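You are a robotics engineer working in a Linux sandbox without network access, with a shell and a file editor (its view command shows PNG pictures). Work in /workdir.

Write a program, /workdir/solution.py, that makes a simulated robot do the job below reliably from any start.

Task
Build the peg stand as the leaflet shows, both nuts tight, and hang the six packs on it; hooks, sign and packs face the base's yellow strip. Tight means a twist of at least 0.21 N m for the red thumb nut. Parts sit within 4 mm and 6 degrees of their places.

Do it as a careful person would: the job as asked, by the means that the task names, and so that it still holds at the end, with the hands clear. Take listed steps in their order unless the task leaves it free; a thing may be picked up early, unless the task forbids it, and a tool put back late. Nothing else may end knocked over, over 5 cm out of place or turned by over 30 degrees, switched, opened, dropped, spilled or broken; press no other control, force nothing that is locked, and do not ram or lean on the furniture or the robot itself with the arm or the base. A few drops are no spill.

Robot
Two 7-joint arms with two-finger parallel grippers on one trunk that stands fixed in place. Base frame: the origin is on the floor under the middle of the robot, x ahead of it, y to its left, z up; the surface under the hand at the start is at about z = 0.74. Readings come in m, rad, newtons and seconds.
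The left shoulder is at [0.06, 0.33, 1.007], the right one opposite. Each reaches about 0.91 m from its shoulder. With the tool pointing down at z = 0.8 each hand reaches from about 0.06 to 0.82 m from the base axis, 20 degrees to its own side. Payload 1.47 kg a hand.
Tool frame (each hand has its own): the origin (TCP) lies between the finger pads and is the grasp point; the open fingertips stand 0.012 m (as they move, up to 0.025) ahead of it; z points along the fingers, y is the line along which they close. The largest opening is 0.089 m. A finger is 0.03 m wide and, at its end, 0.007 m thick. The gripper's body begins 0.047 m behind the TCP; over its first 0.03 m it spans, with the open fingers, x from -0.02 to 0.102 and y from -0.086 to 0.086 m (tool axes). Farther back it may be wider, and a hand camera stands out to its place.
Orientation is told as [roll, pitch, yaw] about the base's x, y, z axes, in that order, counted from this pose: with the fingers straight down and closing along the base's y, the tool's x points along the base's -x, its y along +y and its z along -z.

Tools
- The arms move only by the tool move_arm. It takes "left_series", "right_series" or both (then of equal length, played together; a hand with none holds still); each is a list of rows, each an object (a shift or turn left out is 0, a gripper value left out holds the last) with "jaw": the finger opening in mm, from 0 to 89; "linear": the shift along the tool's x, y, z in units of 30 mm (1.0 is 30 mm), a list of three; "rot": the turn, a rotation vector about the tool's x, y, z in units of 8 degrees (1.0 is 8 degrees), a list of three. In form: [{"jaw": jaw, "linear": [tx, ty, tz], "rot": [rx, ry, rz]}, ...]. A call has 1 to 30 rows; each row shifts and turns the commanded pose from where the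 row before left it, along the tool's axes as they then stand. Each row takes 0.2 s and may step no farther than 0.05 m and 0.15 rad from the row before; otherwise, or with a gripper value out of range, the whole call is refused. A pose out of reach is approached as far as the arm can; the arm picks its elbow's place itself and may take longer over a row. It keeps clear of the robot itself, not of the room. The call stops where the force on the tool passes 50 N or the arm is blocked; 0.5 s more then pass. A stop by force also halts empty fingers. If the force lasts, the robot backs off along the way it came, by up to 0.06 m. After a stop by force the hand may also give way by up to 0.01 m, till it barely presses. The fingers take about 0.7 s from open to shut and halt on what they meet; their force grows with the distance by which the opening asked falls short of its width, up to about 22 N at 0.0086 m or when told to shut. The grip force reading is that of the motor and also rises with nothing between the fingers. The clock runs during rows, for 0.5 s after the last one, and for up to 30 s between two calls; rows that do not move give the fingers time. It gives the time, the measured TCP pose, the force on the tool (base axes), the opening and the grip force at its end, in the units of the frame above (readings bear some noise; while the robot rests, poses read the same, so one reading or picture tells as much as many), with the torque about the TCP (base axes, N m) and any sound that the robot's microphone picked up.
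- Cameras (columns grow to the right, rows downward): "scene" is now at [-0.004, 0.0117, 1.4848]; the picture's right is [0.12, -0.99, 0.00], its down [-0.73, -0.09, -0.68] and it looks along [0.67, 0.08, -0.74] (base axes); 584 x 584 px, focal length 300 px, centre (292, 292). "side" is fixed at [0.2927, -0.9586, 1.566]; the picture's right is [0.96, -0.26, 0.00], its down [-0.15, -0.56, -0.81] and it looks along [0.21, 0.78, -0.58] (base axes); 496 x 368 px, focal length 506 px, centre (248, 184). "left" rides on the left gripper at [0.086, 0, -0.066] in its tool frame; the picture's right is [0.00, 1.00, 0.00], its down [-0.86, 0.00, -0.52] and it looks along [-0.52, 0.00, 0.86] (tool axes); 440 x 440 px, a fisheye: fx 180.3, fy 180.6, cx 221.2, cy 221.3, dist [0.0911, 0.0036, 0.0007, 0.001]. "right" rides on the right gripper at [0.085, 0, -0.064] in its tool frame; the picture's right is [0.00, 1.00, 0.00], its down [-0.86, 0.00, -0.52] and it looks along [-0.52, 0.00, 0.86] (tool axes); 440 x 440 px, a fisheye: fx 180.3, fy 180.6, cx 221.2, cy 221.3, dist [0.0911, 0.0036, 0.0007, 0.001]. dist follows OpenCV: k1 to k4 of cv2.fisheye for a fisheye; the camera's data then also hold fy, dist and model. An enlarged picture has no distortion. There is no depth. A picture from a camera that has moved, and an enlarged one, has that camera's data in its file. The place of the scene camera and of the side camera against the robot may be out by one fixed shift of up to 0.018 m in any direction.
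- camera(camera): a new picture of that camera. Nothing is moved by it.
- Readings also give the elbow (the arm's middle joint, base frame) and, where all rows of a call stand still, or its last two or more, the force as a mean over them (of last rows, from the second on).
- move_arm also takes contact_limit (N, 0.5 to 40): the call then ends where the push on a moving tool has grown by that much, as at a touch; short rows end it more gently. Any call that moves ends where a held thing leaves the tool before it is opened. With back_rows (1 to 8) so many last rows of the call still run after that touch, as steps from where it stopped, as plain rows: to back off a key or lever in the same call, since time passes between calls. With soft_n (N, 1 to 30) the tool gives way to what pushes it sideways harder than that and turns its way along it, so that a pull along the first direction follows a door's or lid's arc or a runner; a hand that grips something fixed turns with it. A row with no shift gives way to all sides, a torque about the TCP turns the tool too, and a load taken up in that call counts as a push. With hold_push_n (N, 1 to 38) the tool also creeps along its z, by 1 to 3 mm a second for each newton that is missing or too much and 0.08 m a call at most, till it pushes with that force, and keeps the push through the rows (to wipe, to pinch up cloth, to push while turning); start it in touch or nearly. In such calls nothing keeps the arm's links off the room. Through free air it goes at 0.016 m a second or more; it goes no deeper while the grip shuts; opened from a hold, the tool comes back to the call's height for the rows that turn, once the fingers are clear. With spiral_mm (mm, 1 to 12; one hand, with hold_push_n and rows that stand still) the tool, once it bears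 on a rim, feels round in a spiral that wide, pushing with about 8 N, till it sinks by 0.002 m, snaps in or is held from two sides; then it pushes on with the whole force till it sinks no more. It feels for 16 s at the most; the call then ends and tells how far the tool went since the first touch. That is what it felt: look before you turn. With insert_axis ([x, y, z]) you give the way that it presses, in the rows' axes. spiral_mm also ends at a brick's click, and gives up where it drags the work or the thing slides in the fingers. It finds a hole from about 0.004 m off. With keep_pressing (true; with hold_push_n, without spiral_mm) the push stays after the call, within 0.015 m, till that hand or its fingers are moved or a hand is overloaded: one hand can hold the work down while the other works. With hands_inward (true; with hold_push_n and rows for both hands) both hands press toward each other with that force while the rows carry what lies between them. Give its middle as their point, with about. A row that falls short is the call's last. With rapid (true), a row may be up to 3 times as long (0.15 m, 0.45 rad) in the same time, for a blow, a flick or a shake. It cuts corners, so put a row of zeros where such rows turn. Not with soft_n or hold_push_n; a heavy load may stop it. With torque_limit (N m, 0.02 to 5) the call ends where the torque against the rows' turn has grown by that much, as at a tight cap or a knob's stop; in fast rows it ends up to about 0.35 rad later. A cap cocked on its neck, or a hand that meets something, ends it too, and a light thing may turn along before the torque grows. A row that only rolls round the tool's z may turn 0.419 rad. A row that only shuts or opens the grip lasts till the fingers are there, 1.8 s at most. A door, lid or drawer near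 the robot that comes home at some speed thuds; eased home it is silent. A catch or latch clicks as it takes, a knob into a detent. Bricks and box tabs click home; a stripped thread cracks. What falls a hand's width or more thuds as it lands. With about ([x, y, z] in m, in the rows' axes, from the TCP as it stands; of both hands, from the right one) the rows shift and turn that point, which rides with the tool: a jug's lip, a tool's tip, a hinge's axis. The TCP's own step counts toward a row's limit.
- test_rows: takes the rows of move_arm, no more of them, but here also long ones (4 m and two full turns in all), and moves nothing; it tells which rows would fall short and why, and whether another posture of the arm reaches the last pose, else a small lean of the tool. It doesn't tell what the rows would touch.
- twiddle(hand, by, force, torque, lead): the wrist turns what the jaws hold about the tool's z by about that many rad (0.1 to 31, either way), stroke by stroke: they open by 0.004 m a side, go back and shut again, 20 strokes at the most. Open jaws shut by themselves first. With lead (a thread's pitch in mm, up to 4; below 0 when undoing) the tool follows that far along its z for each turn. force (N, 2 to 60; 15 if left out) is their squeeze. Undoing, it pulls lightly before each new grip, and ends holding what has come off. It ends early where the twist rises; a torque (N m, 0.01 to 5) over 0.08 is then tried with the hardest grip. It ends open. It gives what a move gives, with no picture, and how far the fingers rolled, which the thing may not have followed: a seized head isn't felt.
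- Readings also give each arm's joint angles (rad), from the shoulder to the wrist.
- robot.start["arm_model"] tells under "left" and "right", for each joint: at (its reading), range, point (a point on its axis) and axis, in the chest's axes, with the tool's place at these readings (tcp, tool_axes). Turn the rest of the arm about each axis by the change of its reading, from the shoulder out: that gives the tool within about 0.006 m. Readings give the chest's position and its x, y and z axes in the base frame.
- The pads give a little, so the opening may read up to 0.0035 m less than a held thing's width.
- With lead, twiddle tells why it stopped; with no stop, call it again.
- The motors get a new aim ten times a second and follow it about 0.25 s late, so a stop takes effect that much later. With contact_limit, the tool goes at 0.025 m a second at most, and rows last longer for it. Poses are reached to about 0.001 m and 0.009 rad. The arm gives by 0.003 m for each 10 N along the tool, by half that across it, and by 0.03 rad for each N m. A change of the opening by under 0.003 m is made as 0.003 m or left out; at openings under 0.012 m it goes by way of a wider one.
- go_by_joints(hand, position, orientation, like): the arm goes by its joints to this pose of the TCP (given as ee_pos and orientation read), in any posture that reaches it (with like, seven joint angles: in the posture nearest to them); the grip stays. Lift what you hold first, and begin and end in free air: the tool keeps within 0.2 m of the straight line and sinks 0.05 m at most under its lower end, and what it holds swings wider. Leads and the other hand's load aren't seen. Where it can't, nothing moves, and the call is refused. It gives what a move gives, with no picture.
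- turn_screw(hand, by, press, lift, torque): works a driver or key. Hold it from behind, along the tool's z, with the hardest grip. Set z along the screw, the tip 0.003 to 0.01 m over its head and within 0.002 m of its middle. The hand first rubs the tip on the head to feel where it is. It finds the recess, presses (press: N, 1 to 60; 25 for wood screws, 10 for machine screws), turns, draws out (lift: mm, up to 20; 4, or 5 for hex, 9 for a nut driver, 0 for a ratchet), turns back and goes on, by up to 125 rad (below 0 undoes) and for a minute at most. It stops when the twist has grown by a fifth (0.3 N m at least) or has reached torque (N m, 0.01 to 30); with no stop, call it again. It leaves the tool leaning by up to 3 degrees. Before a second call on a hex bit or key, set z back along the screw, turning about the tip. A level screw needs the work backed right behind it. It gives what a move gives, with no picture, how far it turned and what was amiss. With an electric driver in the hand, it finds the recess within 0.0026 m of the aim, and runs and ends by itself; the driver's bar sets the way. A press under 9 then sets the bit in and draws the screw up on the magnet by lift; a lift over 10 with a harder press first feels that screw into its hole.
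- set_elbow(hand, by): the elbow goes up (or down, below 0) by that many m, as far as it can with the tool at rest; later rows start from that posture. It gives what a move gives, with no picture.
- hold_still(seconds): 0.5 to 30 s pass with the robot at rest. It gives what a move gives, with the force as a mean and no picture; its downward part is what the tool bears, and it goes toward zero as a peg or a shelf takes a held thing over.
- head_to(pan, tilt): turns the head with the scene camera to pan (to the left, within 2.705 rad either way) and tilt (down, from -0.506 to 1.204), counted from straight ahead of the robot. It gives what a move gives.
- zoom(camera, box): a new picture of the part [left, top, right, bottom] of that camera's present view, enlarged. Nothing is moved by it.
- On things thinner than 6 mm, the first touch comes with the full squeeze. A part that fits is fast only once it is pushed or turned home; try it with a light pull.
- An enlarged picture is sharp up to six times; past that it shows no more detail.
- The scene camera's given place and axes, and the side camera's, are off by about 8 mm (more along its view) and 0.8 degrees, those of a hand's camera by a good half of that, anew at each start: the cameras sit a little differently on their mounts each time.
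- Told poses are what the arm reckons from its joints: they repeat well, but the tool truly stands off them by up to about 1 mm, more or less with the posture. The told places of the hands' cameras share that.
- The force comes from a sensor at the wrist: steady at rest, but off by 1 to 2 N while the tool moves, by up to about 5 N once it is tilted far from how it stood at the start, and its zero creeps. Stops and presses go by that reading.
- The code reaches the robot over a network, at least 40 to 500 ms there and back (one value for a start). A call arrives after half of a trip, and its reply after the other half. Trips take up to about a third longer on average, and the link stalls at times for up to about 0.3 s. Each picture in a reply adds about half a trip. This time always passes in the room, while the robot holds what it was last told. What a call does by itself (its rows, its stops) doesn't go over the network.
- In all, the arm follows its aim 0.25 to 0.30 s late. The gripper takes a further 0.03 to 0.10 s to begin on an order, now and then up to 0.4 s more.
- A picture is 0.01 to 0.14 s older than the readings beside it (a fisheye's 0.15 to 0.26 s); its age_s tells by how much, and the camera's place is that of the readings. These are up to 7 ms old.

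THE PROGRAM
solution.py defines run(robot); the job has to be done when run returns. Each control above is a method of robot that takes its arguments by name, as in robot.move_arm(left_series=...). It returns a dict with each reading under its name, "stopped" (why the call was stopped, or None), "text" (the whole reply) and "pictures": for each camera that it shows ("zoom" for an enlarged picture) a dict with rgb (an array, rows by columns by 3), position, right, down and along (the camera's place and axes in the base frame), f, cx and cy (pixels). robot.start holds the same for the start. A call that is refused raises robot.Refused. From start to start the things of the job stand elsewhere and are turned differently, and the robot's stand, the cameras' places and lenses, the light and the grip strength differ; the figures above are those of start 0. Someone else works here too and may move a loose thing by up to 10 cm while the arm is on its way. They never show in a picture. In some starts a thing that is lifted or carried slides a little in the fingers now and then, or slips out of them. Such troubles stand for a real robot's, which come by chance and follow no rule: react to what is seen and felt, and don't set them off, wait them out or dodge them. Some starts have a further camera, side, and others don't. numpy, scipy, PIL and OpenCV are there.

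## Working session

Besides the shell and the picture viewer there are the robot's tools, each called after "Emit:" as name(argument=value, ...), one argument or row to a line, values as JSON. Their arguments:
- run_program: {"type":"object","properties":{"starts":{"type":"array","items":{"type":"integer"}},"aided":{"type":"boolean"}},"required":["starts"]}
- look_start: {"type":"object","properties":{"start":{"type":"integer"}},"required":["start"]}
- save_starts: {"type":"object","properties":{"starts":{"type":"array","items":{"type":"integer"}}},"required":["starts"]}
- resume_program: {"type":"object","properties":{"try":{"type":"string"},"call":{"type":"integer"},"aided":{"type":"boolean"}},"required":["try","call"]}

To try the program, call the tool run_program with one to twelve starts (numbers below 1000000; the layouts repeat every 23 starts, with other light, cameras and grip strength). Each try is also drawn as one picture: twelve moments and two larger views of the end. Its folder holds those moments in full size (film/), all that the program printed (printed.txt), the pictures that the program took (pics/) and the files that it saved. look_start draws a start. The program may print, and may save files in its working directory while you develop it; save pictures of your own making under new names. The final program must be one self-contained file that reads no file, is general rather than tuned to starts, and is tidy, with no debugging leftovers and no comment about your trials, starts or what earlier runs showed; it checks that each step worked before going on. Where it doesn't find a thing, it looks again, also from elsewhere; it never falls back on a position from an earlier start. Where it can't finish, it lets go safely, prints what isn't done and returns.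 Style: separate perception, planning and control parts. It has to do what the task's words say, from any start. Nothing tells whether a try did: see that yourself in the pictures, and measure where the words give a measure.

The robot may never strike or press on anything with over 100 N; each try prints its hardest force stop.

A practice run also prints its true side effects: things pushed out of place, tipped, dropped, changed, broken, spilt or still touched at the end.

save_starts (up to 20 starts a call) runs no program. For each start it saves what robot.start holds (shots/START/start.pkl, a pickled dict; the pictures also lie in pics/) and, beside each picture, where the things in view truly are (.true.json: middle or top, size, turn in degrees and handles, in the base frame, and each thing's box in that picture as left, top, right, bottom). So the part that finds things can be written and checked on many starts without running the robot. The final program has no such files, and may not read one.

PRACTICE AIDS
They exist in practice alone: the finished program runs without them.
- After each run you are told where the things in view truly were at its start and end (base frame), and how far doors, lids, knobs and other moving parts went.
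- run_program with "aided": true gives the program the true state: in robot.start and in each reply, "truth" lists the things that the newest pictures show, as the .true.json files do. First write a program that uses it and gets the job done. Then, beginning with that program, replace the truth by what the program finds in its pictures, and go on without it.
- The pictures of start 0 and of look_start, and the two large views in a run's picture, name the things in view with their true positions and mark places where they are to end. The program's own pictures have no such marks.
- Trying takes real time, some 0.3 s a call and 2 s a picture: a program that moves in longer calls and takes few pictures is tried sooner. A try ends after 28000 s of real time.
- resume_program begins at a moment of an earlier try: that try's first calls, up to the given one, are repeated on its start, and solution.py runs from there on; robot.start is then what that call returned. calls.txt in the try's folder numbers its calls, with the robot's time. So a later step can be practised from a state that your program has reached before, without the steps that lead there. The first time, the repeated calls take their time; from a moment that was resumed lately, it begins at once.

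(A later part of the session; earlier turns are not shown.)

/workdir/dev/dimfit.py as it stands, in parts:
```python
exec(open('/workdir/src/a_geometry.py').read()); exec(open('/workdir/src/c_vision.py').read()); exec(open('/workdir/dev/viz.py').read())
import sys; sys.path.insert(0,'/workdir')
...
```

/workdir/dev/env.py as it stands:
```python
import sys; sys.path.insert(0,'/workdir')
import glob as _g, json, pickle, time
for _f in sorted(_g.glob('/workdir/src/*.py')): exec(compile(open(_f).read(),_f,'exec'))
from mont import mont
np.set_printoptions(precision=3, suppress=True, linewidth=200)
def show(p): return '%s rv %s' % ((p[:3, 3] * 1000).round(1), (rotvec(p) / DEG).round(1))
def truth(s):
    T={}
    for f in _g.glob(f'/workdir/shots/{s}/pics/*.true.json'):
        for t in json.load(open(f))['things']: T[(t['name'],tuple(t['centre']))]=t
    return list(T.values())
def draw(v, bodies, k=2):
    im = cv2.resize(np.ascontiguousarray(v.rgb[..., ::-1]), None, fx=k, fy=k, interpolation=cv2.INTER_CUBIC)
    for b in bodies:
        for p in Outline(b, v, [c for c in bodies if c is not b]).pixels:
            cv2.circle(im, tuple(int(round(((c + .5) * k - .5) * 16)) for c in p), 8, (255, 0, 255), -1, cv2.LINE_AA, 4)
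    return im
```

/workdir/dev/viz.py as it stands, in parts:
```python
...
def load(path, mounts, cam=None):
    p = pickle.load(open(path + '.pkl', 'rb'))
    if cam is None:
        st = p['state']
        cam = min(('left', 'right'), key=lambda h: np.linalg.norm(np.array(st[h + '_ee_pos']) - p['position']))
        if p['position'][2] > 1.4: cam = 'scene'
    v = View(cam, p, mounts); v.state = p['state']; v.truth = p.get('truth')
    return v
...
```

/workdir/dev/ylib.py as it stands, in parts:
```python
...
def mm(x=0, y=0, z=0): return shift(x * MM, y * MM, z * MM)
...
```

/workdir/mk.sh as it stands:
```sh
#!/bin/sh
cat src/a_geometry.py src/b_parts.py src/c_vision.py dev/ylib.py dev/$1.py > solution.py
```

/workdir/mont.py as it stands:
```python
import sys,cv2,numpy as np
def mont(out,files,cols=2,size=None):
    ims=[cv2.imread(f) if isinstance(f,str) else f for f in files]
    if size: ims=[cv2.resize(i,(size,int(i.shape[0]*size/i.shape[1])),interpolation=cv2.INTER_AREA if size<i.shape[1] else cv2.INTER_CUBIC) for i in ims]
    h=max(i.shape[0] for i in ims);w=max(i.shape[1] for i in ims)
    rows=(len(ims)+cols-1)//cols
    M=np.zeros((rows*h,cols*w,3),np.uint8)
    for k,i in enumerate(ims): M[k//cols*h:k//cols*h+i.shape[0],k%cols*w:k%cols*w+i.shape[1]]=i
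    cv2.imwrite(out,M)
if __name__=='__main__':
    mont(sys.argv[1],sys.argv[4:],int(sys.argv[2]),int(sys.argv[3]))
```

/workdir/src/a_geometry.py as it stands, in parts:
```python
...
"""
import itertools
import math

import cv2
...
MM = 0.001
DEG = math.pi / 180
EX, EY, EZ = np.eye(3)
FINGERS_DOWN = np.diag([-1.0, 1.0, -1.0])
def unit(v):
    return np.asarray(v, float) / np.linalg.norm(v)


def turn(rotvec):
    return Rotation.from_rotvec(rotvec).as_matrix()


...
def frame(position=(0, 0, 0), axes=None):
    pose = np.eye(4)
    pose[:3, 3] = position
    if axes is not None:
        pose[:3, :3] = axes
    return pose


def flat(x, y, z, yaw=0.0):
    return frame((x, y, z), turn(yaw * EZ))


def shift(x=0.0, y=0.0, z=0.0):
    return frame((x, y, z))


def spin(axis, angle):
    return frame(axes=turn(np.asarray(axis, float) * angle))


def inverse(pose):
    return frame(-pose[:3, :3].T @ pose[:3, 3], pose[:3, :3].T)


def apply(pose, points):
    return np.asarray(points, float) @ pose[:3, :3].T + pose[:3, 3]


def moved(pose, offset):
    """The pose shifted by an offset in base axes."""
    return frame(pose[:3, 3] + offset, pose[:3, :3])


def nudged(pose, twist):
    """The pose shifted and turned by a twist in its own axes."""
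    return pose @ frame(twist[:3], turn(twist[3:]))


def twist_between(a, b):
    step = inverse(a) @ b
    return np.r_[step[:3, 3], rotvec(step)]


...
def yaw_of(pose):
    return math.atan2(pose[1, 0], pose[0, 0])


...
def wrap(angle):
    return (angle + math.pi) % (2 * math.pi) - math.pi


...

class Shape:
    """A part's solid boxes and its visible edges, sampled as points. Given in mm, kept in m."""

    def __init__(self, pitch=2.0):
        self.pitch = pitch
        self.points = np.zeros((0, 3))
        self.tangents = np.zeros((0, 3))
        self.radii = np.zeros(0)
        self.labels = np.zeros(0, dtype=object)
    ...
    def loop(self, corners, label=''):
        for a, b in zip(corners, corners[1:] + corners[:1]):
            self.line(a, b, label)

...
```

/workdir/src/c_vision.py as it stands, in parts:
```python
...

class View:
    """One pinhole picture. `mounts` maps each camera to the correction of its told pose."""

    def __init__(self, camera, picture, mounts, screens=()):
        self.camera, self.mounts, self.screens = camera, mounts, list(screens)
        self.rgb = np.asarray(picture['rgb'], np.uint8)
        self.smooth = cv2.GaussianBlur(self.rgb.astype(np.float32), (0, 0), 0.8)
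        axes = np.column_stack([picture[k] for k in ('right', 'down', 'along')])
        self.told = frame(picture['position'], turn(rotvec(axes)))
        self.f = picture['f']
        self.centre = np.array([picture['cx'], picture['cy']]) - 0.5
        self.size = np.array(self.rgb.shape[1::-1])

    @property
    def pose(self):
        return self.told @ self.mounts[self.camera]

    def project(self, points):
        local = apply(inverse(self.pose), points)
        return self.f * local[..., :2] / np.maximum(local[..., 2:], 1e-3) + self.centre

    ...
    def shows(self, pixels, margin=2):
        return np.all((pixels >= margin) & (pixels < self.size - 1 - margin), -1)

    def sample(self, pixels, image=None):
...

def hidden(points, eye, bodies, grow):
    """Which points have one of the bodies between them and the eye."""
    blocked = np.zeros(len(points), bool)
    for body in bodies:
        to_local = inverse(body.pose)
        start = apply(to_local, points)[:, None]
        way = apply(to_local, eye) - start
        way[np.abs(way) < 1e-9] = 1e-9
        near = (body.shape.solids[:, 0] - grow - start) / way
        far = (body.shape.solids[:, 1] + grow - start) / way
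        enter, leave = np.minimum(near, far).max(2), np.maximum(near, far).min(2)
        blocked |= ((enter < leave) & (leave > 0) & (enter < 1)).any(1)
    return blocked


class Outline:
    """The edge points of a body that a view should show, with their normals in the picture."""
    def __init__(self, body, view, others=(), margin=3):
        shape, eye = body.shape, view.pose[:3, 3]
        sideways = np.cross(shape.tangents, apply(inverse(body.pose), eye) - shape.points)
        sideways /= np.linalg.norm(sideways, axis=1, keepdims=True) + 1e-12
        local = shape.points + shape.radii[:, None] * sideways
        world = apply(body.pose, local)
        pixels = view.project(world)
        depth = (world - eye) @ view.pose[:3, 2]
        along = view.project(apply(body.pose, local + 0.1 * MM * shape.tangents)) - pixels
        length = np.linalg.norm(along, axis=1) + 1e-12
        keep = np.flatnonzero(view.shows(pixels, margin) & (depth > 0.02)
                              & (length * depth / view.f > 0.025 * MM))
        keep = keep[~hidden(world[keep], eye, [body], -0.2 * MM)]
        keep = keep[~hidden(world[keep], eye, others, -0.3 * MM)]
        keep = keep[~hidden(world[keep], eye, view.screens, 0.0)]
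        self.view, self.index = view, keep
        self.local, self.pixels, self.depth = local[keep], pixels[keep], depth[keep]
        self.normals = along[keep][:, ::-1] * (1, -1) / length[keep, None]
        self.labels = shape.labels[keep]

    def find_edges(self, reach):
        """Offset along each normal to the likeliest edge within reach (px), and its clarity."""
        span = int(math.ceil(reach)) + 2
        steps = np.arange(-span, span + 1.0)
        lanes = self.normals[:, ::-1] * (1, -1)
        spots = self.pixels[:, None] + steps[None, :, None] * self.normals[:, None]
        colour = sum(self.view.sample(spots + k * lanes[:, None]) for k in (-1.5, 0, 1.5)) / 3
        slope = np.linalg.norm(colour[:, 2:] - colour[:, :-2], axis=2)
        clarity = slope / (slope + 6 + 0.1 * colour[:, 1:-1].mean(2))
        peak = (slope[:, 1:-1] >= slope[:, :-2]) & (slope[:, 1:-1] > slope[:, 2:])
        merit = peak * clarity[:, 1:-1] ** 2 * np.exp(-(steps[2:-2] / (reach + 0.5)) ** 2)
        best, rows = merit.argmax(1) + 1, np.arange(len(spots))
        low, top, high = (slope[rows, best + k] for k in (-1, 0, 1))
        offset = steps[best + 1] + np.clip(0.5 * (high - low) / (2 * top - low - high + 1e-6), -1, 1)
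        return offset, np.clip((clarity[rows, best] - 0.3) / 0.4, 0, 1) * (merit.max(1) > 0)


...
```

```bash
cd /workdir && python3 - <<'E'
s=open('src/a_geometry.py').read()
s=s[:s.index('class Shape:')]
s=s.replace("import itertools\nimport math\n","import collections\nimport functools\nimport itertools\nimport math\n")
s=s.replace('''def spin(axis, angle):''','''def mm(x=0.0, y=0.0, z=0.0):
    return frame((x * MM, y * MM, z * MM))


def spin(axis, angle):''').replace('''def shift(x=0.0, y=0.0, z=0.0):
    return frame((x, y, z))


''','').replace('''def nudged(pose, twist):''','''def raised(pose, height):
    return moved(pose, height * EZ)


def nudged(pose, twist):''')
s+='''def separation(poses, boxes, bodies, far=0.03):
    """For each pose, how far the boxes that it carries stay from the bodies (at most `far`)."""
    poses = np.reshape(poses, (-1, 4, 4))
    least = np.full(len(poses), far)
    if not bodies:
        return least
    axes_b = np.concatenate([np.broadcast_to(b.pose[:3, :3], (len(b.shape.solids), 3, 3)) for b in bodies])
    centre_b = np.concatenate([apply(b.pose, b.shape.solids.mean(1)) for b in bodies])
    half_b = np.concatenate([np.ptp(b.shape.solids, axis=1) / 2 for b in bodies])
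    extent_b = np.einsum('mij,mj->mi', np.abs(axes_b), half_b)
    half_a = np.ptp(boxes, axis=1) / 2
    for first in range(0, len(poses), 500):
        axes_a = poses[first:first + 500, :3, :3]
        centre_a = np.einsum('pij,kj->pki', axes_a, boxes.mean(1)) + poses[first:first + 500, None, :3, 3]
        extent_a = np.einsum('pij,kj->pki', np.abs(axes_a), half_a) + far
        near = np.flatnonzero(np.all((centre_b - extent_b < (centre_a + extent_a).max((0, 1)))
                                     & (centre_b + extent_b > (centre_a - extent_a).min((0, 1))), 1))
        p, k, m = np.nonzero(np.all(np.abs(centre_a[:, :, None] - centre_b[near])
                                    < extent_a[:, :, None] + extent_b[near], -1))
        m = near[m]
        between = np.einsum('nij,ni->nj', axes_a[p], centre_b[m] - centre_a[p, k])
        sides_b = np.einsum('nij,nik->nkj', axes_a[p], axes_b[m])
        crossed = np.cross(np.eye(3)[:, None], sides_b[:, None]).reshape(-1, 9, 3)
        lines = np.concatenate([np.broadcast_to(np.eye(3), sides_b.shape), sides_b, crossed], 1)
        length = np.linalg.norm(lines, axis=2)
        apart = (np.abs(lines @ between[..., None]) - np.abs(lines) @ half_a[k, :, None]
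                 - np.abs(lines @ sides_b.swapaxes(1, 2)) @ half_b[m, :, None])[..., 0]
        np.minimum.at(least, first + p, np.where(length > 0.01, apart / (length + 1e-9), -1.0).max(1))
    return least


Mark = collections.namedtuple('Mark', 'colour point weight face other_face')


class Shape:
    """A thing's solid boxes, points on its edges and coloured marks. Given in mm, kept in m."""

    def __init__(self, kind, colour=None, folds=1, pitch=2.0):
        self.kind, self.colour, self.folds, self.pitch = kind, colour, folds, pitch
        self.points = np.zeros((0, 3))
        self.tangents = np.zeros((0, 3))
        self.radii = np.zeros(0)
        self.solids = np.zeros((0, 2, 3))
        self.marks = []
        self.rests = [np.eye(4)]

    @property
    def middle(self):
        return (self.solids[:, 0].min(0) + self.solids[:, 1].max(0)) / 2

    @property
    def radius(self):
        return np.linalg.norm(self.solids[:, 1].max(0) - self.middle)

    def corners(self):
        return np.array([c for solid in self.solids for c in itertools.product(*solid.T)])

    def _add(self, points, tangents, radii=0.0):
        self.points = np.vstack([self.points, points * MM])
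        self.tangents = np.vstack([self.tangents, np.broadcast_to(tangents, points.shape)])
        self.radii = np.r_[self.radii, np.broadcast_to(radii, len(points)) * MM]

    def line(self, a, b, radius=0.0):
        a, b = np.array(a, float), np.array(b, float)
        length = np.linalg.norm(b - a)
        if length > 4.3:
            count = int(np.clip(length / self.pitch + 0.3, 2, 40))
            along = np.linspace(1.2 / length, 1 - 1.2 / length, count)
            self._add(a + along[:, None] * (b - a), unit(b - a), radius)

    def rectangle(self, xs, ys, z):
        corners = [(xs[i], ys[j], z) for i, j in ((0, 0), (1, 0), (1, 1), (0, 1), (0, 0))]
        for a, b in zip(corners, corners[1:]):
            self.line(a, b)

    def rod(self, a, b, radius):
        for side in (-radius, radius):
            self.line(a, b, side)

    def circle(self, centre, axis, radius, count=24):
        u = unit(np.cross(axis, EX if abs(axis[0]) < 0.9 else EY))
        v = np.cross(unit(axis), u)
        angle = np.arange(count)[:, None] * 2 * math.pi / count
        self._add(centre + radius * (np.cos(angle) * u + np.sin(angle) * v),
                  np.cos(angle) * v - np.sin(angle) * u)

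    def solid(self, xs, ys, zs):
        self.solids = np.vstack([self.solids, [np.sort([xs, ys, zs]).T * MM]])

    def box(self, xs, ys, zs, foot=True):
        self.solid(xs, ys, zs)
        for z in zs if foot else zs[1:]:
            self.rectangle(xs, ys, z)
        for x, y in itertools.product(xs, ys):
            self.line((x, y, zs[0]), (x, y, zs[1]))

    def mark(self, colour, points, weight=1.0, face=(0, 0, 0), other_face=(0, 0, 0)):
        """Points that show a colour (or, with a negative weight, do not).

        With faces given they count only where just one of the two is turned to the camera.
        """
        points = np.reshape(list(points), (-1, 3))
        self.marks += [Mark(colour, p * MM, weight / len(points), face, other_face) for p in points]

    def paint(self, colour, xs, ys, zs, weight=1.0, halo=4.0):
        """Marks a box as coloured, and the space just beyond its silhouette as not."""
        spans = np.array([xs, ys, zs], float)
        inner = [np.linspace(a + 2, b - 2, int(np.clip((b - a) / 20 + 1.5, 2, 6))) if b - a > 6
                 else [(a + b) / 2] for a, b in spans]
        self.mark(colour, itertools.product(*inner), weight)
        for i, j in itertools.combinations(range(3), 2) if halo else ():
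            for a, b in itertools.product((-1, 1), repeat=2):
                places = list(inner)
                places[i], places[j] = [spans[i, max(a, 0)] + a * halo], [spans[j, max(b, 0)] + b * halo]
                self.mark(colour, itertools.product(*places), -weight * len(inner[3 - i - j]) / 20,
                          a * np.eye(3)[i], b * np.eye(3)[j])

    def may_rest(self, *turns):
        """Sets the ways it lies on a level surface, each centred over the origin."""
        self.rests = []
        for pose in turns:
            middle = apply(pose, self.middle)
            self.rests.append(moved(pose, (-middle[0], -middle[1], -apply(pose, self.corners())[:, 2].min())))

    def joined(self, other, offset):
        """This shape with another one added at an offset (m)."""
        both = Shape(self.kind, self.colour, self.folds)
        both.points = np.vstack([self.points, other.points + offset])
        both.tangents = np.vstack([self.tangents, other.tangents])
        both.radii = np.r_[self.radii, other.radii]
        both.solids = np.vstack([self.solids, other.solids + offset])
        both.marks = self.marks + [mark._replace(point=mark.point + offset) for mark in other.marks]
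        return both


class Body:
    """A shape at a pose in the base frame."""

    def __init__(self, shape, pose=None):
        self.shape, self.kind, self.pose = shape, shape.kind, pose

    def at(self, pose):
        return Body(self.shape, pose)

    @property
    def position(self):
        return self.pose[:3, 3]

    @property
    def middle(self):
        return apply(self.pose, self.shape.middle)
'''
open('src/a_geometry.py','w').write(s)
E
cat > src/b_parts.py <<'E'


# ---------------------------------------------------------------------------
# Models of the parts, the fixtures and the hand (mm)
# ---------------------------------------------------------------------------

TABLE_Z = 0.74
UP = np.eye(4)
COLOURS = ('green', 'pink', 'blue')
STUD_X, HOOK_X, PACK_Y = (-130, 130), (-80, 0, 80), (-27, -51.7)
FRAME_Y, SOCKET_FLOOR, POST_TOP, BAR_TOP, RAIL_TOP, STUD_TIP = 40, 10, 155, 171, 179, 191
PACK_HOLE, ROD_Z = 94, -14


def base_shape():
    shape = Shape('base', 'black')
    shape.box((-150, 150), (-70, 70), (0, SOCKET_FLOOR), foot=False)
    shape.rectangle((-130, 130), (-64, -46), 10.5)
    for x in STUD_X:
        shape.box((x - 12.1, x + 12.1), (FRAME_Y - 12.1, FRAME_Y + 12.1), (SOCKET_FLOOR, 44), foot=False)
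        shape.rectangle((x - 8.35, x + 8.35), (FRAME_Y - 8.35, FRAME_Y + 8.35), 44)
    shape.paint('black', (-150, 150), (-70, 70), (5, 10))
    shape.paint('yellow', (-130, 130), (-63, -47), (10, 11), 0.5, halo=0)
    return shape


def post_shape():
    shape = Shape('post', 'white', folds=4)
    shape.box((-8, 8), (-8, 8), (0, 145))
    shape.rod((0, 0, 145), (0, 0, 180), 2.9)
    shape.solid((-2.2, 2.2), (-2.2, 2.2), (145, 181))
    shape.paint('white', (-8, 8), (-8, 8), (0, 145))
    shape.may_rest(UP, spin(EY, 90 * DEG))
    return shape


def bar_shape():
    shape = Shape('bar', 'white', folds=2)
    shape.box((-145, 145), (-10, 10), (0, 16))
    for x in STUD_X:
        shape.circle((x, 0, 16), EZ, 3.75)
    for x, side in itertools.product(HOOK_X, (-1, 1)):
        shape.box((x + side * 10.7, x + side * 14.3), (-12.4, 12.4), (0, 15.9))
    shape.paint('white', (-145, 145), (-10, 10), (0, 16), halo=5)
    shape.may_rest(UP, spin(EX, 90 * DEG))
    return shape


def sign_shape():
    shape = Shape('sign', 'yellow')
    shape.box((-145, 145), (-10, 10), (4, 8))
    shape.box((-85, 85), (-1.5, 1.5), (8, 53), foot=False)
    for side in (-1, 1):
        shape.circle((side * 130, 0, 8), EZ, 3.85)
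        shape.box((side * 115, side * 145), (-10, 10), (0, 4))
    shape.paint('yellow', (-145, 145), (-10, 10), (3, 8))
    shape.paint('yellow', (-85, 85), (-1.5, 1.5), (44, 53), 0.6)
    tag = list(itertools.product((39, 48, 57, 66, 74), (0,), (20, 40)))
    shape.mark('red', tag, 0.4, face=-EY)
    shape.mark('yellow', tag + [(-x, y, z) for x, y, z in tag], 0.4, face=EY)
    shape.may_rest(UP, spin(EX, 100.7 * DEG), spin(EX, -100.7 * DEG))
    return shape


def hook_shape():
    shape = Shape('hook', 'steel', pitch=1.5)
    shape.box((-10, 10), (-13.2, 13.2), (0, 2), foot=False)
    shape.box((-10, 10), (-13.2, -10.6), (-17, 0))
    shape.box((-10, 10), (10.6, 13.2), (-12, 0))
    shape.rod((0, -13.2, ROD_Z), (0, -63, ROD_Z), 2)
    shape.rod((0, -63, ROD_Z), (0, -73, -9), 2)
    shape.solid((-1.6, 1.6), (-65, -13.2), (ROD_Z - 1.6, ROD_Z + 1.6))
    shape.solid((-1.6, 1.6), (-74.5, -68), (-12, -8))
    shape.may_rest(spin(EX, -12 * DEG), spin(EY, 90 * DEG), spin(EY, -90 * DEG), spin(EY, 180 * DEG))
    return shape


def nut_shape():
    shape = Shape('nut', 'red', folds=16)
    for z, radius in ((5, 13.6), (16, 13.6), (0, 7), (16, 3.2), (0, 3.2)):
        shape.circle((0, 0, z), EZ, radius, int(10 + 2.2 * radius))
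    for a, b in ((9.5, 9.5), (13, 3), (3, 13)):
        shape.solid((-a, a), (-b, b), (5, 16))
    shape.solid((-4.8, 4.8), (-4.8, 4.8), (0, 5))
    for way in (turn(k * 45 * DEG * EZ) @ EX for k in range(8)):
        shape.mark('red', [11 * way + 7 * EZ, 11 * way + 14 * EZ])
        shape.mark('red', [6 * way + 16 * EZ], face=EZ)
        shape.mark('red', [5 * way], -1, face=-EZ)
        shape.mark('red', [16.5 * way + 18 * EZ], -1, way, EZ)
        shape.mark('red', [16.5 * way + 3 * EZ], -1, way, -EZ)
    shape.may_rest(UP, spin(EY, 90 * DEG), spin(EY, 180 * DEG))
    return shape


def pack_shape(colour):
    shape = Shape('pack', colour, pitch=3)
    shape.box((-28, 28), (-11, 11), (0, 77))
    shape.box((-28, 28), (-1.5, 1.5), (77, 108), foot=False)
    for y in (-1.5, 1.5):
        shape.circle((0, y, PACK_HOLE), EY, 5.5)
    shape.paint(colour, (-28, 28), (-1.5, 1.5), (72, 108))
    shape.mark(colour, itertools.product((-24, -16, 16, 24), (-11,), (40, 52, 72)), 0.7, face=-EY)
    shape.mark('white', itertools.product((-23, 23), (-11,), (6, 22)), 0.2, face=-EY)
    shape.mark('white', itertools.product((-24, 24), (11,), (10, 30, 50, 68)), 0.9, face=EY)
    shape.may_rest(UP, *(spin(axis, side * 90 * DEG) for axis in (EX, EY) for side in (-1, 1)))
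    return shape


def board_shape():
    shape = Shape('board', 'wood', pitch=4)
    shape.box((-95, 95), (-150, 110), (0, 12), foot=False)
    shape.box((-90, 90), (-10, 10), (12, 43), foot=False)
    for x in (-45, 45):
        shape.box((x - 14.5, x + 14.5), (65.5, 94.5), (12, 34), foot=False)
    shape.paint('wood', (-95, 95), (-150, 110), (0, 12))
    return shape


def tray_shape():
    shape = Shape('tray', 'wood', pitch=4)
    shape.solid((-93, 93), (-98, 98), (0, 4))
    for side in (-1, 1):
        shape.box((side * 88, side * 93), (-98, 98), (0, 25), foot=False)
        shape.box((-93, 93), (side * 93, side * 98), (0, 25), foot=False)
    shape.paint('wood', (-93, 93), (-98, 98), (0, 25))
    return shape


def leaflet_shape():
    shape = Shape('leaflet', 'white', pitch=8)
    shape.box((-211, 211), (0, 4), (0, 300))
    shape.paint('white', (-211, 211), (0, 4), (0, 300), halo=6)
    shape.mark('black', itertools.product((33, 169), (0,), (28, 40, 52)), 0.3)
    shape.rests = [spin(EX, -30 * DEG)]
    return shape


def fingertip(opening):
    """How far the fingertips stand ahead of the TCP (mm) at an opening (mm)."""
    return math.sqrt(52 ** 2 - (opening / 2 - 10) ** 2) - 26.8


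@functools.lru_cache(None)
def hand_shape(opening, pad=0.0):
    """The gripper in its tool frame, grown by `pad` except on the gripping faces and the tips."""
    shape, inner, tip = Shape('hand'), opening / 2, fingertip(opening)
    for side in (-1, 1):
        shape.solid((-15, 15), (side * inner, side * (inner + 7 + pad / 3)), (tip - 10, tip))
        shape.solid((-15, 15), (side * inner, side * (inner + 14 + pad / 3)), (tip - 40, tip - 10))
        shape.solid((-15, 15), (side * (inner + 3), side * (inner + 18 + pad / 3)), (tip - 55, tip - 40))
        shape.solid((-8, 8), (side * (inner + 10), side * (inner + 32 + pad)), (-47, tip - 45))
        shape.solid((-8, 8), (side * 20, side * (inner + 46 + pad)), (-80, tip - 58))
    for xs, y, zs in (((-24, 24), 52, (-80, -47)), ((-38, 38), 52, (-150, -80)), ((-58, -30), 20, (-140, -85)),
                      ((-46, 46), 46, (-290, -150)), ((38, 80), 8, (-130, -85)), ((75, 110), 14, (-98, -62))):
        shape.solid((xs[0] - pad, xs[1] + pad), (-y - pad, y + pad), (zs[0] - pad, zs[1] + pad))
    return shape


def block(kind, xs, ys, zs):
    shape = Shape(kind)
    shape.solid(xs, ys, zs)
    return shape


SHAPES = {shape.kind: shape for shape in (
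    base_shape(), post_shape(), bar_shape(), sign_shape(), hook_shape(), nut_shape(),
    board_shape(), tray_shape(), leaflet_shape())}
PACKS = {colour: pack_shape(colour) for colour in COLOURS}
TABLE = Body(block('table', (-500, 2000), (-2000, 2000), (-200, 0)), flat(0, 0, TABLE_Z))
HAND_CAMERA = frame((0.086, 0, -0.065), np.column_stack([EY, (-0.856, 0, -0.517), (-0.517, 0, 0.856)]))
E
python3 - <<'E'
s=open('/workdir/src/c_vision.py').read()
s=s.replace('''        self.size = np.array(self.rgb.shape[1::-1])
''','''        self.size = np.array(self.rgb.shape[1::-1])
        self.error = np.eye(4)
        self._colours = {}
''').replace("return self.told @ self.mounts[self.camera]","return self.told @ self.camera.mount @ self.error")
s=s.replace('''class View:
    """One pinhole picture. `mounts` maps each camera to the correction of its told pose."""

    def __init__(self, camera, picture, mounts, screens=()):
        self.camera, self.mounts, self.screens = camera, mounts, list(screens)
''','''HUES = {'red': (1, 13), 'wood': (30, 12), 'yellow': (53, 11), 'green': (128, 24), 'blue': (220, 22), 'pink': (335, 14)}
SATURATIONS = {'red': 0.45, 'wood': 0.28, 'yellow': 0.5, 'green': 0.36, 'blue': 0.38, 'pink': 0.27}


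class Camera:
    """What has been learnt about a camera: the correction of its told pose and its reading of the grey table."""

    def __init__(self, name):
        self.name, self.mount, self.grey = name, np.eye(4), np.full(3, 125.0)


def ramp(values, level, width):
    return np.clip((values - level) / width + 0.5, 0, 1)


class View:
    """One pinhole picture. `screens` are the parts of the robot that may hide things in it."""

    def __init__(self, camera, picture, screens=()):
        self.camera, self.screens = camera, list(screens)
''')
s=s.replace('''

def hidden(''','''
    def colour(self, name):
        """A picture of how clearly each pixel has the named colour, from 0 to 1."""
        if name not in self._colours:
            balanced = (self.smooth / self.camera.grey).astype(np.float32)
            hue, saturation, value = cv2.split(cv2.cvtColor(balanced, cv2.COLOR_RGB2HSV))
            dull = 1 - ramp(saturation, 0.24, 0.1)
            if name in HUES:
                middle, width = HUES[name]
                off = np.abs((hue - middle + 180) % 360 - 180)
                share = (1 - ramp(off, width, 6)) * ramp(saturation, SATURATIONS[name], 0.14) * ramp(value, 0.2, 0.1)
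            elif name == 'white':
                share = dull * ramp(value, 1.27, 0.3)
            elif name == 'black':
                share = (1 - ramp(saturation, 0.4, 0.15)) * (1 - ramp(value, 0.6, 0.15))
            else:
                share = dull * ramp(value, 0.62, 0.1) * (1 - ramp(value, 1.35, 0.2))
            self._colours[name] = share.astype(np.float32)
        return self._colours[name]


def hidden(''')
s=s.replace("        self.labels = shape.labels[keep]\n","")
a=s.index("    def find_edges"); 
s=s[:a]+'''        self.scale = view.f / np.median(self.depth) if len(keep) else 0.0

    def jacobians(self, pose):
        """How the points move along their normals (px) with a twist of the body and of the camera."""
        to_camera = inverse(self.view.pose) @ pose
        seen = apply(to_camera, self.local)
        pull = np.c_[self.normals, -(self.normals * seen[:, :2]).sum(1) / seen[:, 2]] * self.view.f / seen[:, 2:]
        own = pull @ to_camera[:3, :3]
        return np.c_[own, np.cross(self.local, own)], -np.c_[pull, np.cross(seen, pull)]

    def profiles(self, span):
        """The colour's slope, and how clear an edge that makes, at each pixel within span along the normals."""
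        steps = np.arange(-span - 1, span + 2.0)
        lanes = self.normals[:, ::-1] * (1, -1)
        spots = self.pixels[:, None] + steps[None, :, None] * self.normals[:, None]
        colour = sum(self.view.sample(spots + k * lanes[:, None]) for k in (-1.5, 0, 1.5)) / 3
        slope = np.linalg.norm(colour[:, 2:] - colour[:, :-2], axis=2)
        return slope, slope / (slope + 6 + 0.1 * colour[:, 1:-1].mean(2))

    def find_edges(self, reach):
        """Offset along each normal to the likeliest edge within reach (px), and its clarity."""
        span = int(math.ceil(reach)) + 1
        steps = np.arange(-span, span + 1.0)
        slope, clarity = self.profiles(span)
        peak = (slope[:, 1:-1] >= slope[:, :-2]) & (slope[:, 1:-1] > slope[:, 2:])
        merit = peak * clarity[:, 1:-1] ** 2 * np.exp(-(steps[1:-1] / (reach + 0.5)) ** 2)
        best, rows = merit.argmax(1) + 1, np.arange(len(slope))
        low, top, high = (slope[rows, best + k] for k in (-1, 0, 1))
        offset = steps[best] + np.clip(0.5 * (high - low) / (2 * top - low - high + 1e-6), -1, 1)
        return offset, ramp(clarity[rows, best], 0.5, 0.4) * (merit.max(1) > 0)


def play(x=0.0, y=0.0, z=0.0, roll=0.0, pitch=0.0, yaw=0.0, axes=None):
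    """How far a pose may be off (mm, degrees), as columns of twists; along `axes` if not its own."""
    twists = np.diag([x * MM, y * MM, z * MM, roll * DEG, pitch * DEG, yaw * DEG])
    return twists if axes is None else np.kron(np.eye(2), axes) @ twists


def level_play(pose, side, yaw, height=0.0, lean=0.0):
    """Play of a thing that lies on a level surface."""
    return play(side, side, height, lean, lean, yaw, axes=pose[:3, :3].T)


MOUNT_PLAY = play(6, 6, 10, 0.8, 0.8, 0.8)
VIEW_PLAY = play(0.4, 0.4, 0.4, 0.05, 0.05, 0.05)


def fit(bodies, plays, views, others=(), cameras=(), reach=(1.5, 1.0, 0.6, 0.5), view_play=VIEW_PLAY):
    """Moves the bodies, the views and the mounts of the given cameras until the edges match.

    Each is drawn toward its pose at the call, as loosely as its play allows. `reach` is how far edges
    are sought in each round (mm). Gives for each body the share of its edges that was found.
    """
    slots = ([(body, 'pose') for body in bodies] + [(view, 'error') for view in views]
             + [(camera, 'mount') for camera in cameras])
    plays = list(plays) + [view_play] * len(views) + [MOUNT_PLAY] * len(cameras)
    anchors = [body.pose for body in bodies] + [np.eye(4)] * (len(slots) - len(bodies))
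    state = np.concatenate([np.linalg.pinv(p) @ twist_between(anchor, getattr(*slot))
                            for p, anchor, slot in zip(plays, anchors, slots)])
    support = np.zeros((len(bodies), 2))
    for metres in np.array(reach) * MM:
        blocks = []
        support[:] = 0
        for (i, body), (j, view) in itertools.product(enumerate(bodies), enumerate(views, len(bodies))):
            line = Outline(body, view, [b for b in list(bodies) + list(others) if b is not body])
            if len(line.index) < 4:
                continue
            pixels = max(metres * line.scale, 1.5)
            offset, clarity = line.find_edges(pixels)
            by_body, by_camera = line.jacobians(body.pose)
            columns = [(i, by_body), (j, by_camera)]
            columns += [(k, by_camera) for k, slot in enumerate(slots) if slot[0] is view.camera]
            jacobian = np.zeros((len(offset), len(state)))
            for k, part in columns:
                jacobian[:, 6 * k:6 * k + 6] = part @ plays[k]
            weight = clarity / (0.25 + (0.15 * MM * line.scale) ** 2) * min(1.0, 40 / len(offset))
            blocks.append((jacobian, offset, weight, np.full(len(offset), max(pixels / 3, 0.6))))
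            found = (clarity > 0.25) & (np.abs(offset) < max(1.3, 0.5 * MM * line.scale))
            support[i] += found.sum(), len(found)
        if not blocks:
            break
        jacobian, offset, weight, spread = (np.concatenate(part) for part in zip(*blocks))
        step = np.zeros(len(state))
        for widen in (2.0, 1.4, 1.0, 1.0):
            robust = weight / (1 + ((offset - jacobian @ step) / (widen * spread)) ** 2) ** 2
            normal = jacobian.T @ (jacobian * robust[:, None]) + np.eye(len(state))
            step = np.linalg.solve(normal, jacobian.T @ (robust * offset) - state)
        state += step
        for slot, p, part in zip(slots, plays, step.reshape(-1, 6)):
            setattr(*slot, nudged(getattr(*slot), p @ part))
    return support[:, 0] / np.maximum(support[:, 1], 12)


def likeness(shape, poses, views):
    """How well the colours in the views agree with the shape at each pose, up to 1."""
    poses = np.reshape(poses, (-1, 4, 4)).astype(np.float32)
    if not shape.marks:
        return np.zeros(len(poses))
    colours, points, weights, faces, other_faces = (np.array(column) for column in zip(*shape.marks))
    always = ~faces.any(1)
    signed = np.column_stack([np.maximum(weights, 0), np.maximum(-weights, 0)])
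    found, sought = np.zeros((2, len(poses), 2))
    for view, first in itertools.product(views, range(0, len(poses), 4000)):
        part = slice(first, first + 4000)
        axes, places = poses[part, :3, :3], poses[part, :3, 3]
        pixels = view.project(points @ axes.swapaxes(1, 2) + places[:, None])
        to_eye = np.einsum('nij,ni->nj', axes, view.pose[:3, 3] - places) - shape.middle
        counted = view.shows(pixels) & (always | ((to_eye @ faces.T > 0) != (to_eye @ other_faces.T > 0)))
        shown = np.zeros(counted.shape)
        for name in set(colours):
            shown[:, colours == name] = view.sample(pixels[:, colours == name], view.colour(name))
        found[part] += (shown * counted) @ signed
        sought[part] += counted @ signed
    return found / np.maximum(sought, 0.3 * signed.sum(0) + 1e-9) @ (1.0, -0.8)


SCATTER = np.vstack([np.zeros(6), np.random.default_rng(0).uniform(-1, 1, (2500, 6))])


def snap(body, freedom, views, others=(), rounds=3):
    """Tries poses all over the freedom, then ever closer round the best, and moves the body there."""
    for shrink in 0.4 ** np.arange(rounds):
        twists = shrink * SCATTER @ freedom.T
        merit, total = np.zeros(len(twists)), 1e-9
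        for view in views:
            line = Outline(body, view, [b for b in others if b is not body])
            if len(line.index) < 4:
                continue
            moves = twists @ line.jacobians(body.pose)[0].T
            span = int(min(np.abs(moves).max(), 120)) + 2
            blur = max(moves.std() / 6, 1.0)
            profile = ramp(line.profiles(span)[1], 0.5, 0.4).astype(np.float32)
            profile = cv2.dilate(profile, np.ones((1, 2 * int(blur / 2) + 1), np.uint8))
            profile = cv2.GaussianBlur(profile, (2 * int(1.5 * blur) + 1, 1), blur / 2)
            columns = np.clip(np.rint(moves).astype(int) + span, 0, 2 * span)
            merit += profile[np.arange(len(profile)), columns].sum(1)
            total += len(profile)
        poses = np.tile(np.eye(4), (len(twists), 1, 1))
        poses[:, :3, :3], poses[:, :3, 3] = turn(twists[:, 3:]), twists[:, :3]
        poses = body.pose @ poses
        merit = merit / total - 0.01 * shrink * (SCATTER ** 2) @ freedom.any(0)
        best = np.argsort(-merit)[:400]
        body.pose = poses[best[np.argmax(merit[best] + 0.5 * likeness(body.shape, poses[best], views))]]


def learn_grey(views, points):
    """Sets the camera's grey from the dull colours at these points of the table."""
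    pixels = [view.project(points) for view in views]
    colours = np.vstack([view.sample(p[view.shows(p)]) for view, p in zip(views, pixels)])
    colours = colours[np.ptp(colours, axis=1) < 0.25 * colours.max(1)]
    order = np.argsort(colours.sum(1))
    views[0].camera.grey = np.median(colours[order[len(order) // 2:len(order) * 3 // 4]], axis=0)


def grid(xs, ys, step):
    x, y = np.meshgrid(np.arange(*xs, step), np.arange(*ys, step), indexing='ij')
    return np.stack([x.ravel(), y.ravel(), np.full(x.size, TABLE_Z)], 1)


def vote(shape, view, places, rests, yaws=None, count=8):
    """The likeliest distinct poses of a shape that rests at one of the places."""
    if yaws is None:
        yaws = np.linspace(-math.pi, math.pi, 4 * int(np.clip(shape.radius / 0.007, 4, 24)), endpoint=False)
    poses = [np.zeros((0, 4, 4))]
    main = np.array([mark.point for mark in shape.marks if mark.weight > 0 and mark.colour == shape.colour])
    for rest, yaw in itertools.product(rests, yaws):
        turned = spin(EZ, yaw) @ rest
        if abs(rest[2, 2]) > 0.99 and not 0 <= (yaw - yaws[0]) * shape.folds < 2 * math.pi - 1e-6:
            continue
        pixels = view.project(places[:, None] + apply(turned, main[::max(1, len(main) // 5)]))
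        likely = places[view.sample(pixels, view.colour(shape.colour)).mean(1) > 0.4]
        poses.append(np.tile(turned, (len(likely), 1, 1)))
        poses[-1][:, :3, 3] += likely
    poses = np.concatenate(poses)
    merit, chosen = likeness(shape, poses, [view]), []
    middles = poses[:, :3, :3] @ shape.middle + poses[:, :3, 3]
    while len(chosen) < count and len(poses) and merit.max() > 0.2:
        best = merit.argmax()
        chosen.append(poses[best])
        alike = np.einsum('nij,ij->n', poses[:, :3, :3], poses[best, :3, :3]) > (2.4 if shape.folds < 8 else -2)
        merit[alike & (np.linalg.norm(middles - middles[best], axis=1) < 0.025)] = 0
    return chosen
'''
open('/workdir/src/c_vision.py','w').write(s)
E
cat > dev/t1.py <<'E'
exec(open('/workdir/dev/env.py').read())
NAME={'peg stand base':'base','cross bar':'bar','header sign':'sign','red thumb nut':'nut'}
ims=[]
for s in map(int,sys.argv[1:]):
    d=pickle.load(open(f'/workdir/shots/{s}/start.pkl','rb')); v=View(Camera('scene'),d['pictures']['scene'])
    learn_grey([v],grid((.45,.75),(-.25,.25),.01)); P=grid((.2,.92),(-.55,.6),.006); T=truth(s); out=[]; B=[]; t0=time.time()
    for k,sh in list(SHAPES.items())+list(PACKS.items()):
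        if k in('hook','post'): continue
        big=k in('board','tray','leaflet')
        c=vote(sh,v,grid((.3,1.1),(-.55,.6),.012) if big else P,sh.rests[:1],np.arange(-135,-44,4)*DEG if big else None,4)
        r=[]
        for p in c:
            b=Body(sh,p); snap(b,level_play(p,8,4),[v],rounds=2); su=fit([b],[level_play(p,10,5)],[v],view_play=0*VIEW_PLAY)[0]; r.append((likeness(sh,b.pose,[v])[0]+.5*su,b))
        r.sort(key=lambda x:-x[0]); n=2 if k in COLOURS+('nut',) else 1; got=[]
        for m,b in r:
            if len(got)<n and all(np.linalg.norm(b.middle-g.middle)>.03 for g in got):
                got.append(b); B.append(b); tt=[t for t in T if NAME.get(t['name'],t['name'].split()[0])==k]
                if tt:
                    t=min(tt,key=lambda t:np.linalg.norm(b.middle-t['centre'])); e=np.linalg.norm((b.middle-t['centre'])[:2])*1000; a=wrap((yaw_of(b.pose)-t['yaw']*DEG)*sh.folds)/sh.folds/DEG
                    if e>25 or abs(a)>15 or m<.6: out.append('%s %.2f e%.0f a%.0f'%(k,m,e,a))
                else: out.append('%s %.2f'%(k[:2],m))
        if len(got)<n: out.append(k+' MISSING')
    print(s,'%.0fs'%(time.time()-t0),'; '.join(out))
    c=v.project(np.array([.62,0,.8])); im=draw(v,B,2); x,y=(2*c).astype(int); ims.append(im[max(0,y-190):y+190,max(0,x-310):x+310])
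mont('/tmp/a.png',ims[:12],3)
E
python3 dev/t1.py 0 1 2 3 5 8 9 10 12 13 15 19
```

```text
0 6s sign 0.86 e2 a-178; bo 1.06; tr 0.98; le 1.20; green 0.65 e8 a-85; blue 0.61 e238 a-65
1 6s sign 0.94 e19 a179; bo 1.25; tr 1.00; le 0.87; green 0.66 e23 a38; blue 0.79 e42 a-115
2 5s nut MISSING; bo 1.31; tr 1.01; le 0.72; green 0.56 e34 a-71; pink 0.27 e32 a-97; blue 0.58 e38 a-87
3 5s sign 1.01 e10 a-179; nut 0.81 e273 a4; bo 1.31; tr 0.93; le 0.75; green 0.74 e27 a-133; green 0.61 e28 a34
5 4s sign 1.01 e13 a-180; nut 1.32 e25 a-1; bo 1.30; tr 0.93; le 0.70
8 5s sign 0.91 e13 a-179; bo 1.24; tr 1.10; le 1.08; pink 0.95 e26 a6
9 5s sign 1.08 e19 a179; bo 1.37; tr 0.93; le 0.66
10 5s sign 1.02 e8 a-180; bo 1.34; tr 0.99; le 0.84; green 0.75 e21 a-20
12 6s nut 0.92 e31 a10; bo 1.16; tr 0.96; le 0.74; pink 0.64 e35 a-86; blue 0.79 e27 a2
13 5s sign 0.87 e4 a-180; bo 1.19; tr 1.13; le 1.05; green MISSING; blue 0.75 e4 a29
15 6s sign 0.95 e3 a180; bo 1.21; tr 1.02; le 1.09; green 0.63 e29 a41; pink 0.60 e18 a48; blue 0.61 e224 a-94; blue 0.55 e218 a-27
19 5s nut MISSING; bo 1.16; tr 0.89; le 0.43; green 0.70 e28 a-135; pink 0.78 e28 a-147; blue 0.78 e23 a-113
```

View /tmp/a.png

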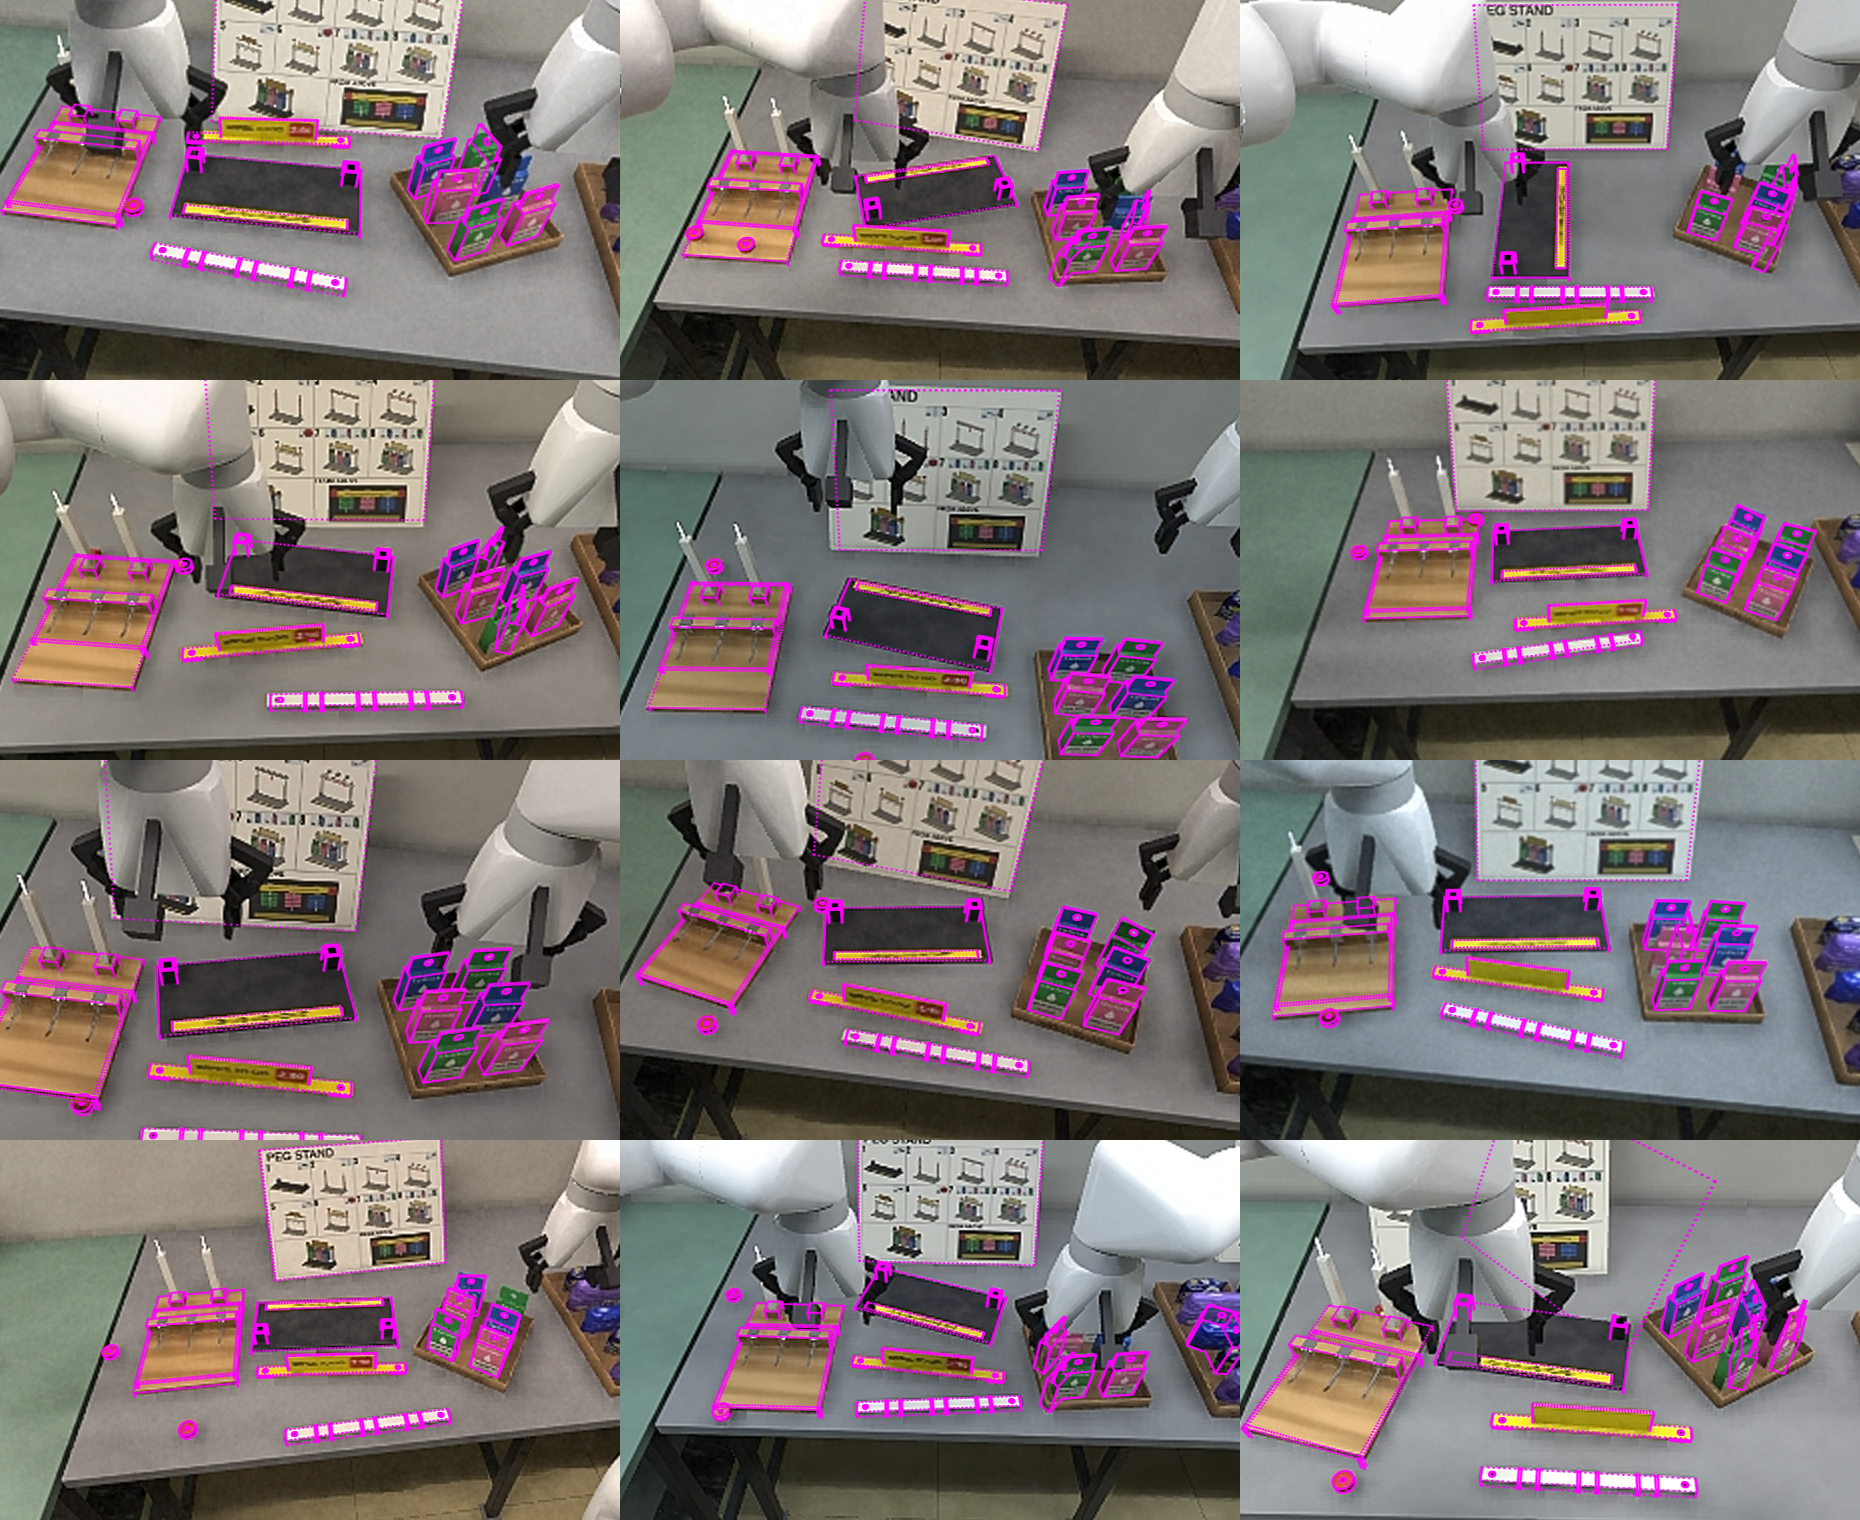

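```bash
cd /workdir
cat > dev/m6.py <<'E'
exec(open('/workdir/dev/env.py').read())
for s in (0,3,7,11,46):
    d=pickle.load(open(f'/workdir/shots/{s}/start.pkl','rb')); print([ (np.array(d['arm_model'][h]['point'][1])+d['chest position']).round(3) for h in('left','right')])
c=Camera('scene'); c.mount=frame(np.array((2.37, 5.8, -3.28))*MM,turn(np.array((0.704, -0.254, 0.256))*DEG)); ims=[]
for i,w in enumerate((89,36,3,36)):
    p=pickle.load(open(f'runs/008_start16/grip{i}.pkl','rb')); v=View(c,p); st=p['state']
    P=frame(st['left_ee_pos'],Rotation.from_euler('xyz',st['left_orientation']).as_matrix()@FINGERS_DOWN); im=np.ascontiguousarray(v.rgb[...,::-1])
    for so in hand_shape(w).solids:
        C=np.array(list(itertools.product(*so.T))); u=v.project(apply(P,C))
        cv2.polylines(im,[cv2.convexHull(u.astype(np.int32))],True,(255,0,255),1)
    ims.append(im)
mont('/tmp/a.png',ims,4,470); print('ok')
E
python3 dev/m6.py
```

```text
[array([0.06 , 0.33 , 1.007]), array([ 0.06 , -0.33 ,  1.007])]
[array([0.06 , 0.33 , 1.007]), array([ 0.06 , -0.33 ,  1.007])]
[array([0.06 , 0.33 , 1.007]), array([ 0.06 , -0.33 ,  1.007])]
[array([0.06 , 0.33 , 1.007]), array([ 0.06 , -0.33 ,  1.007])]
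[array([0.06 , 0.33 , 1.007]), array([ 0.06 , -0.33 ,  1.007])]
ok
```

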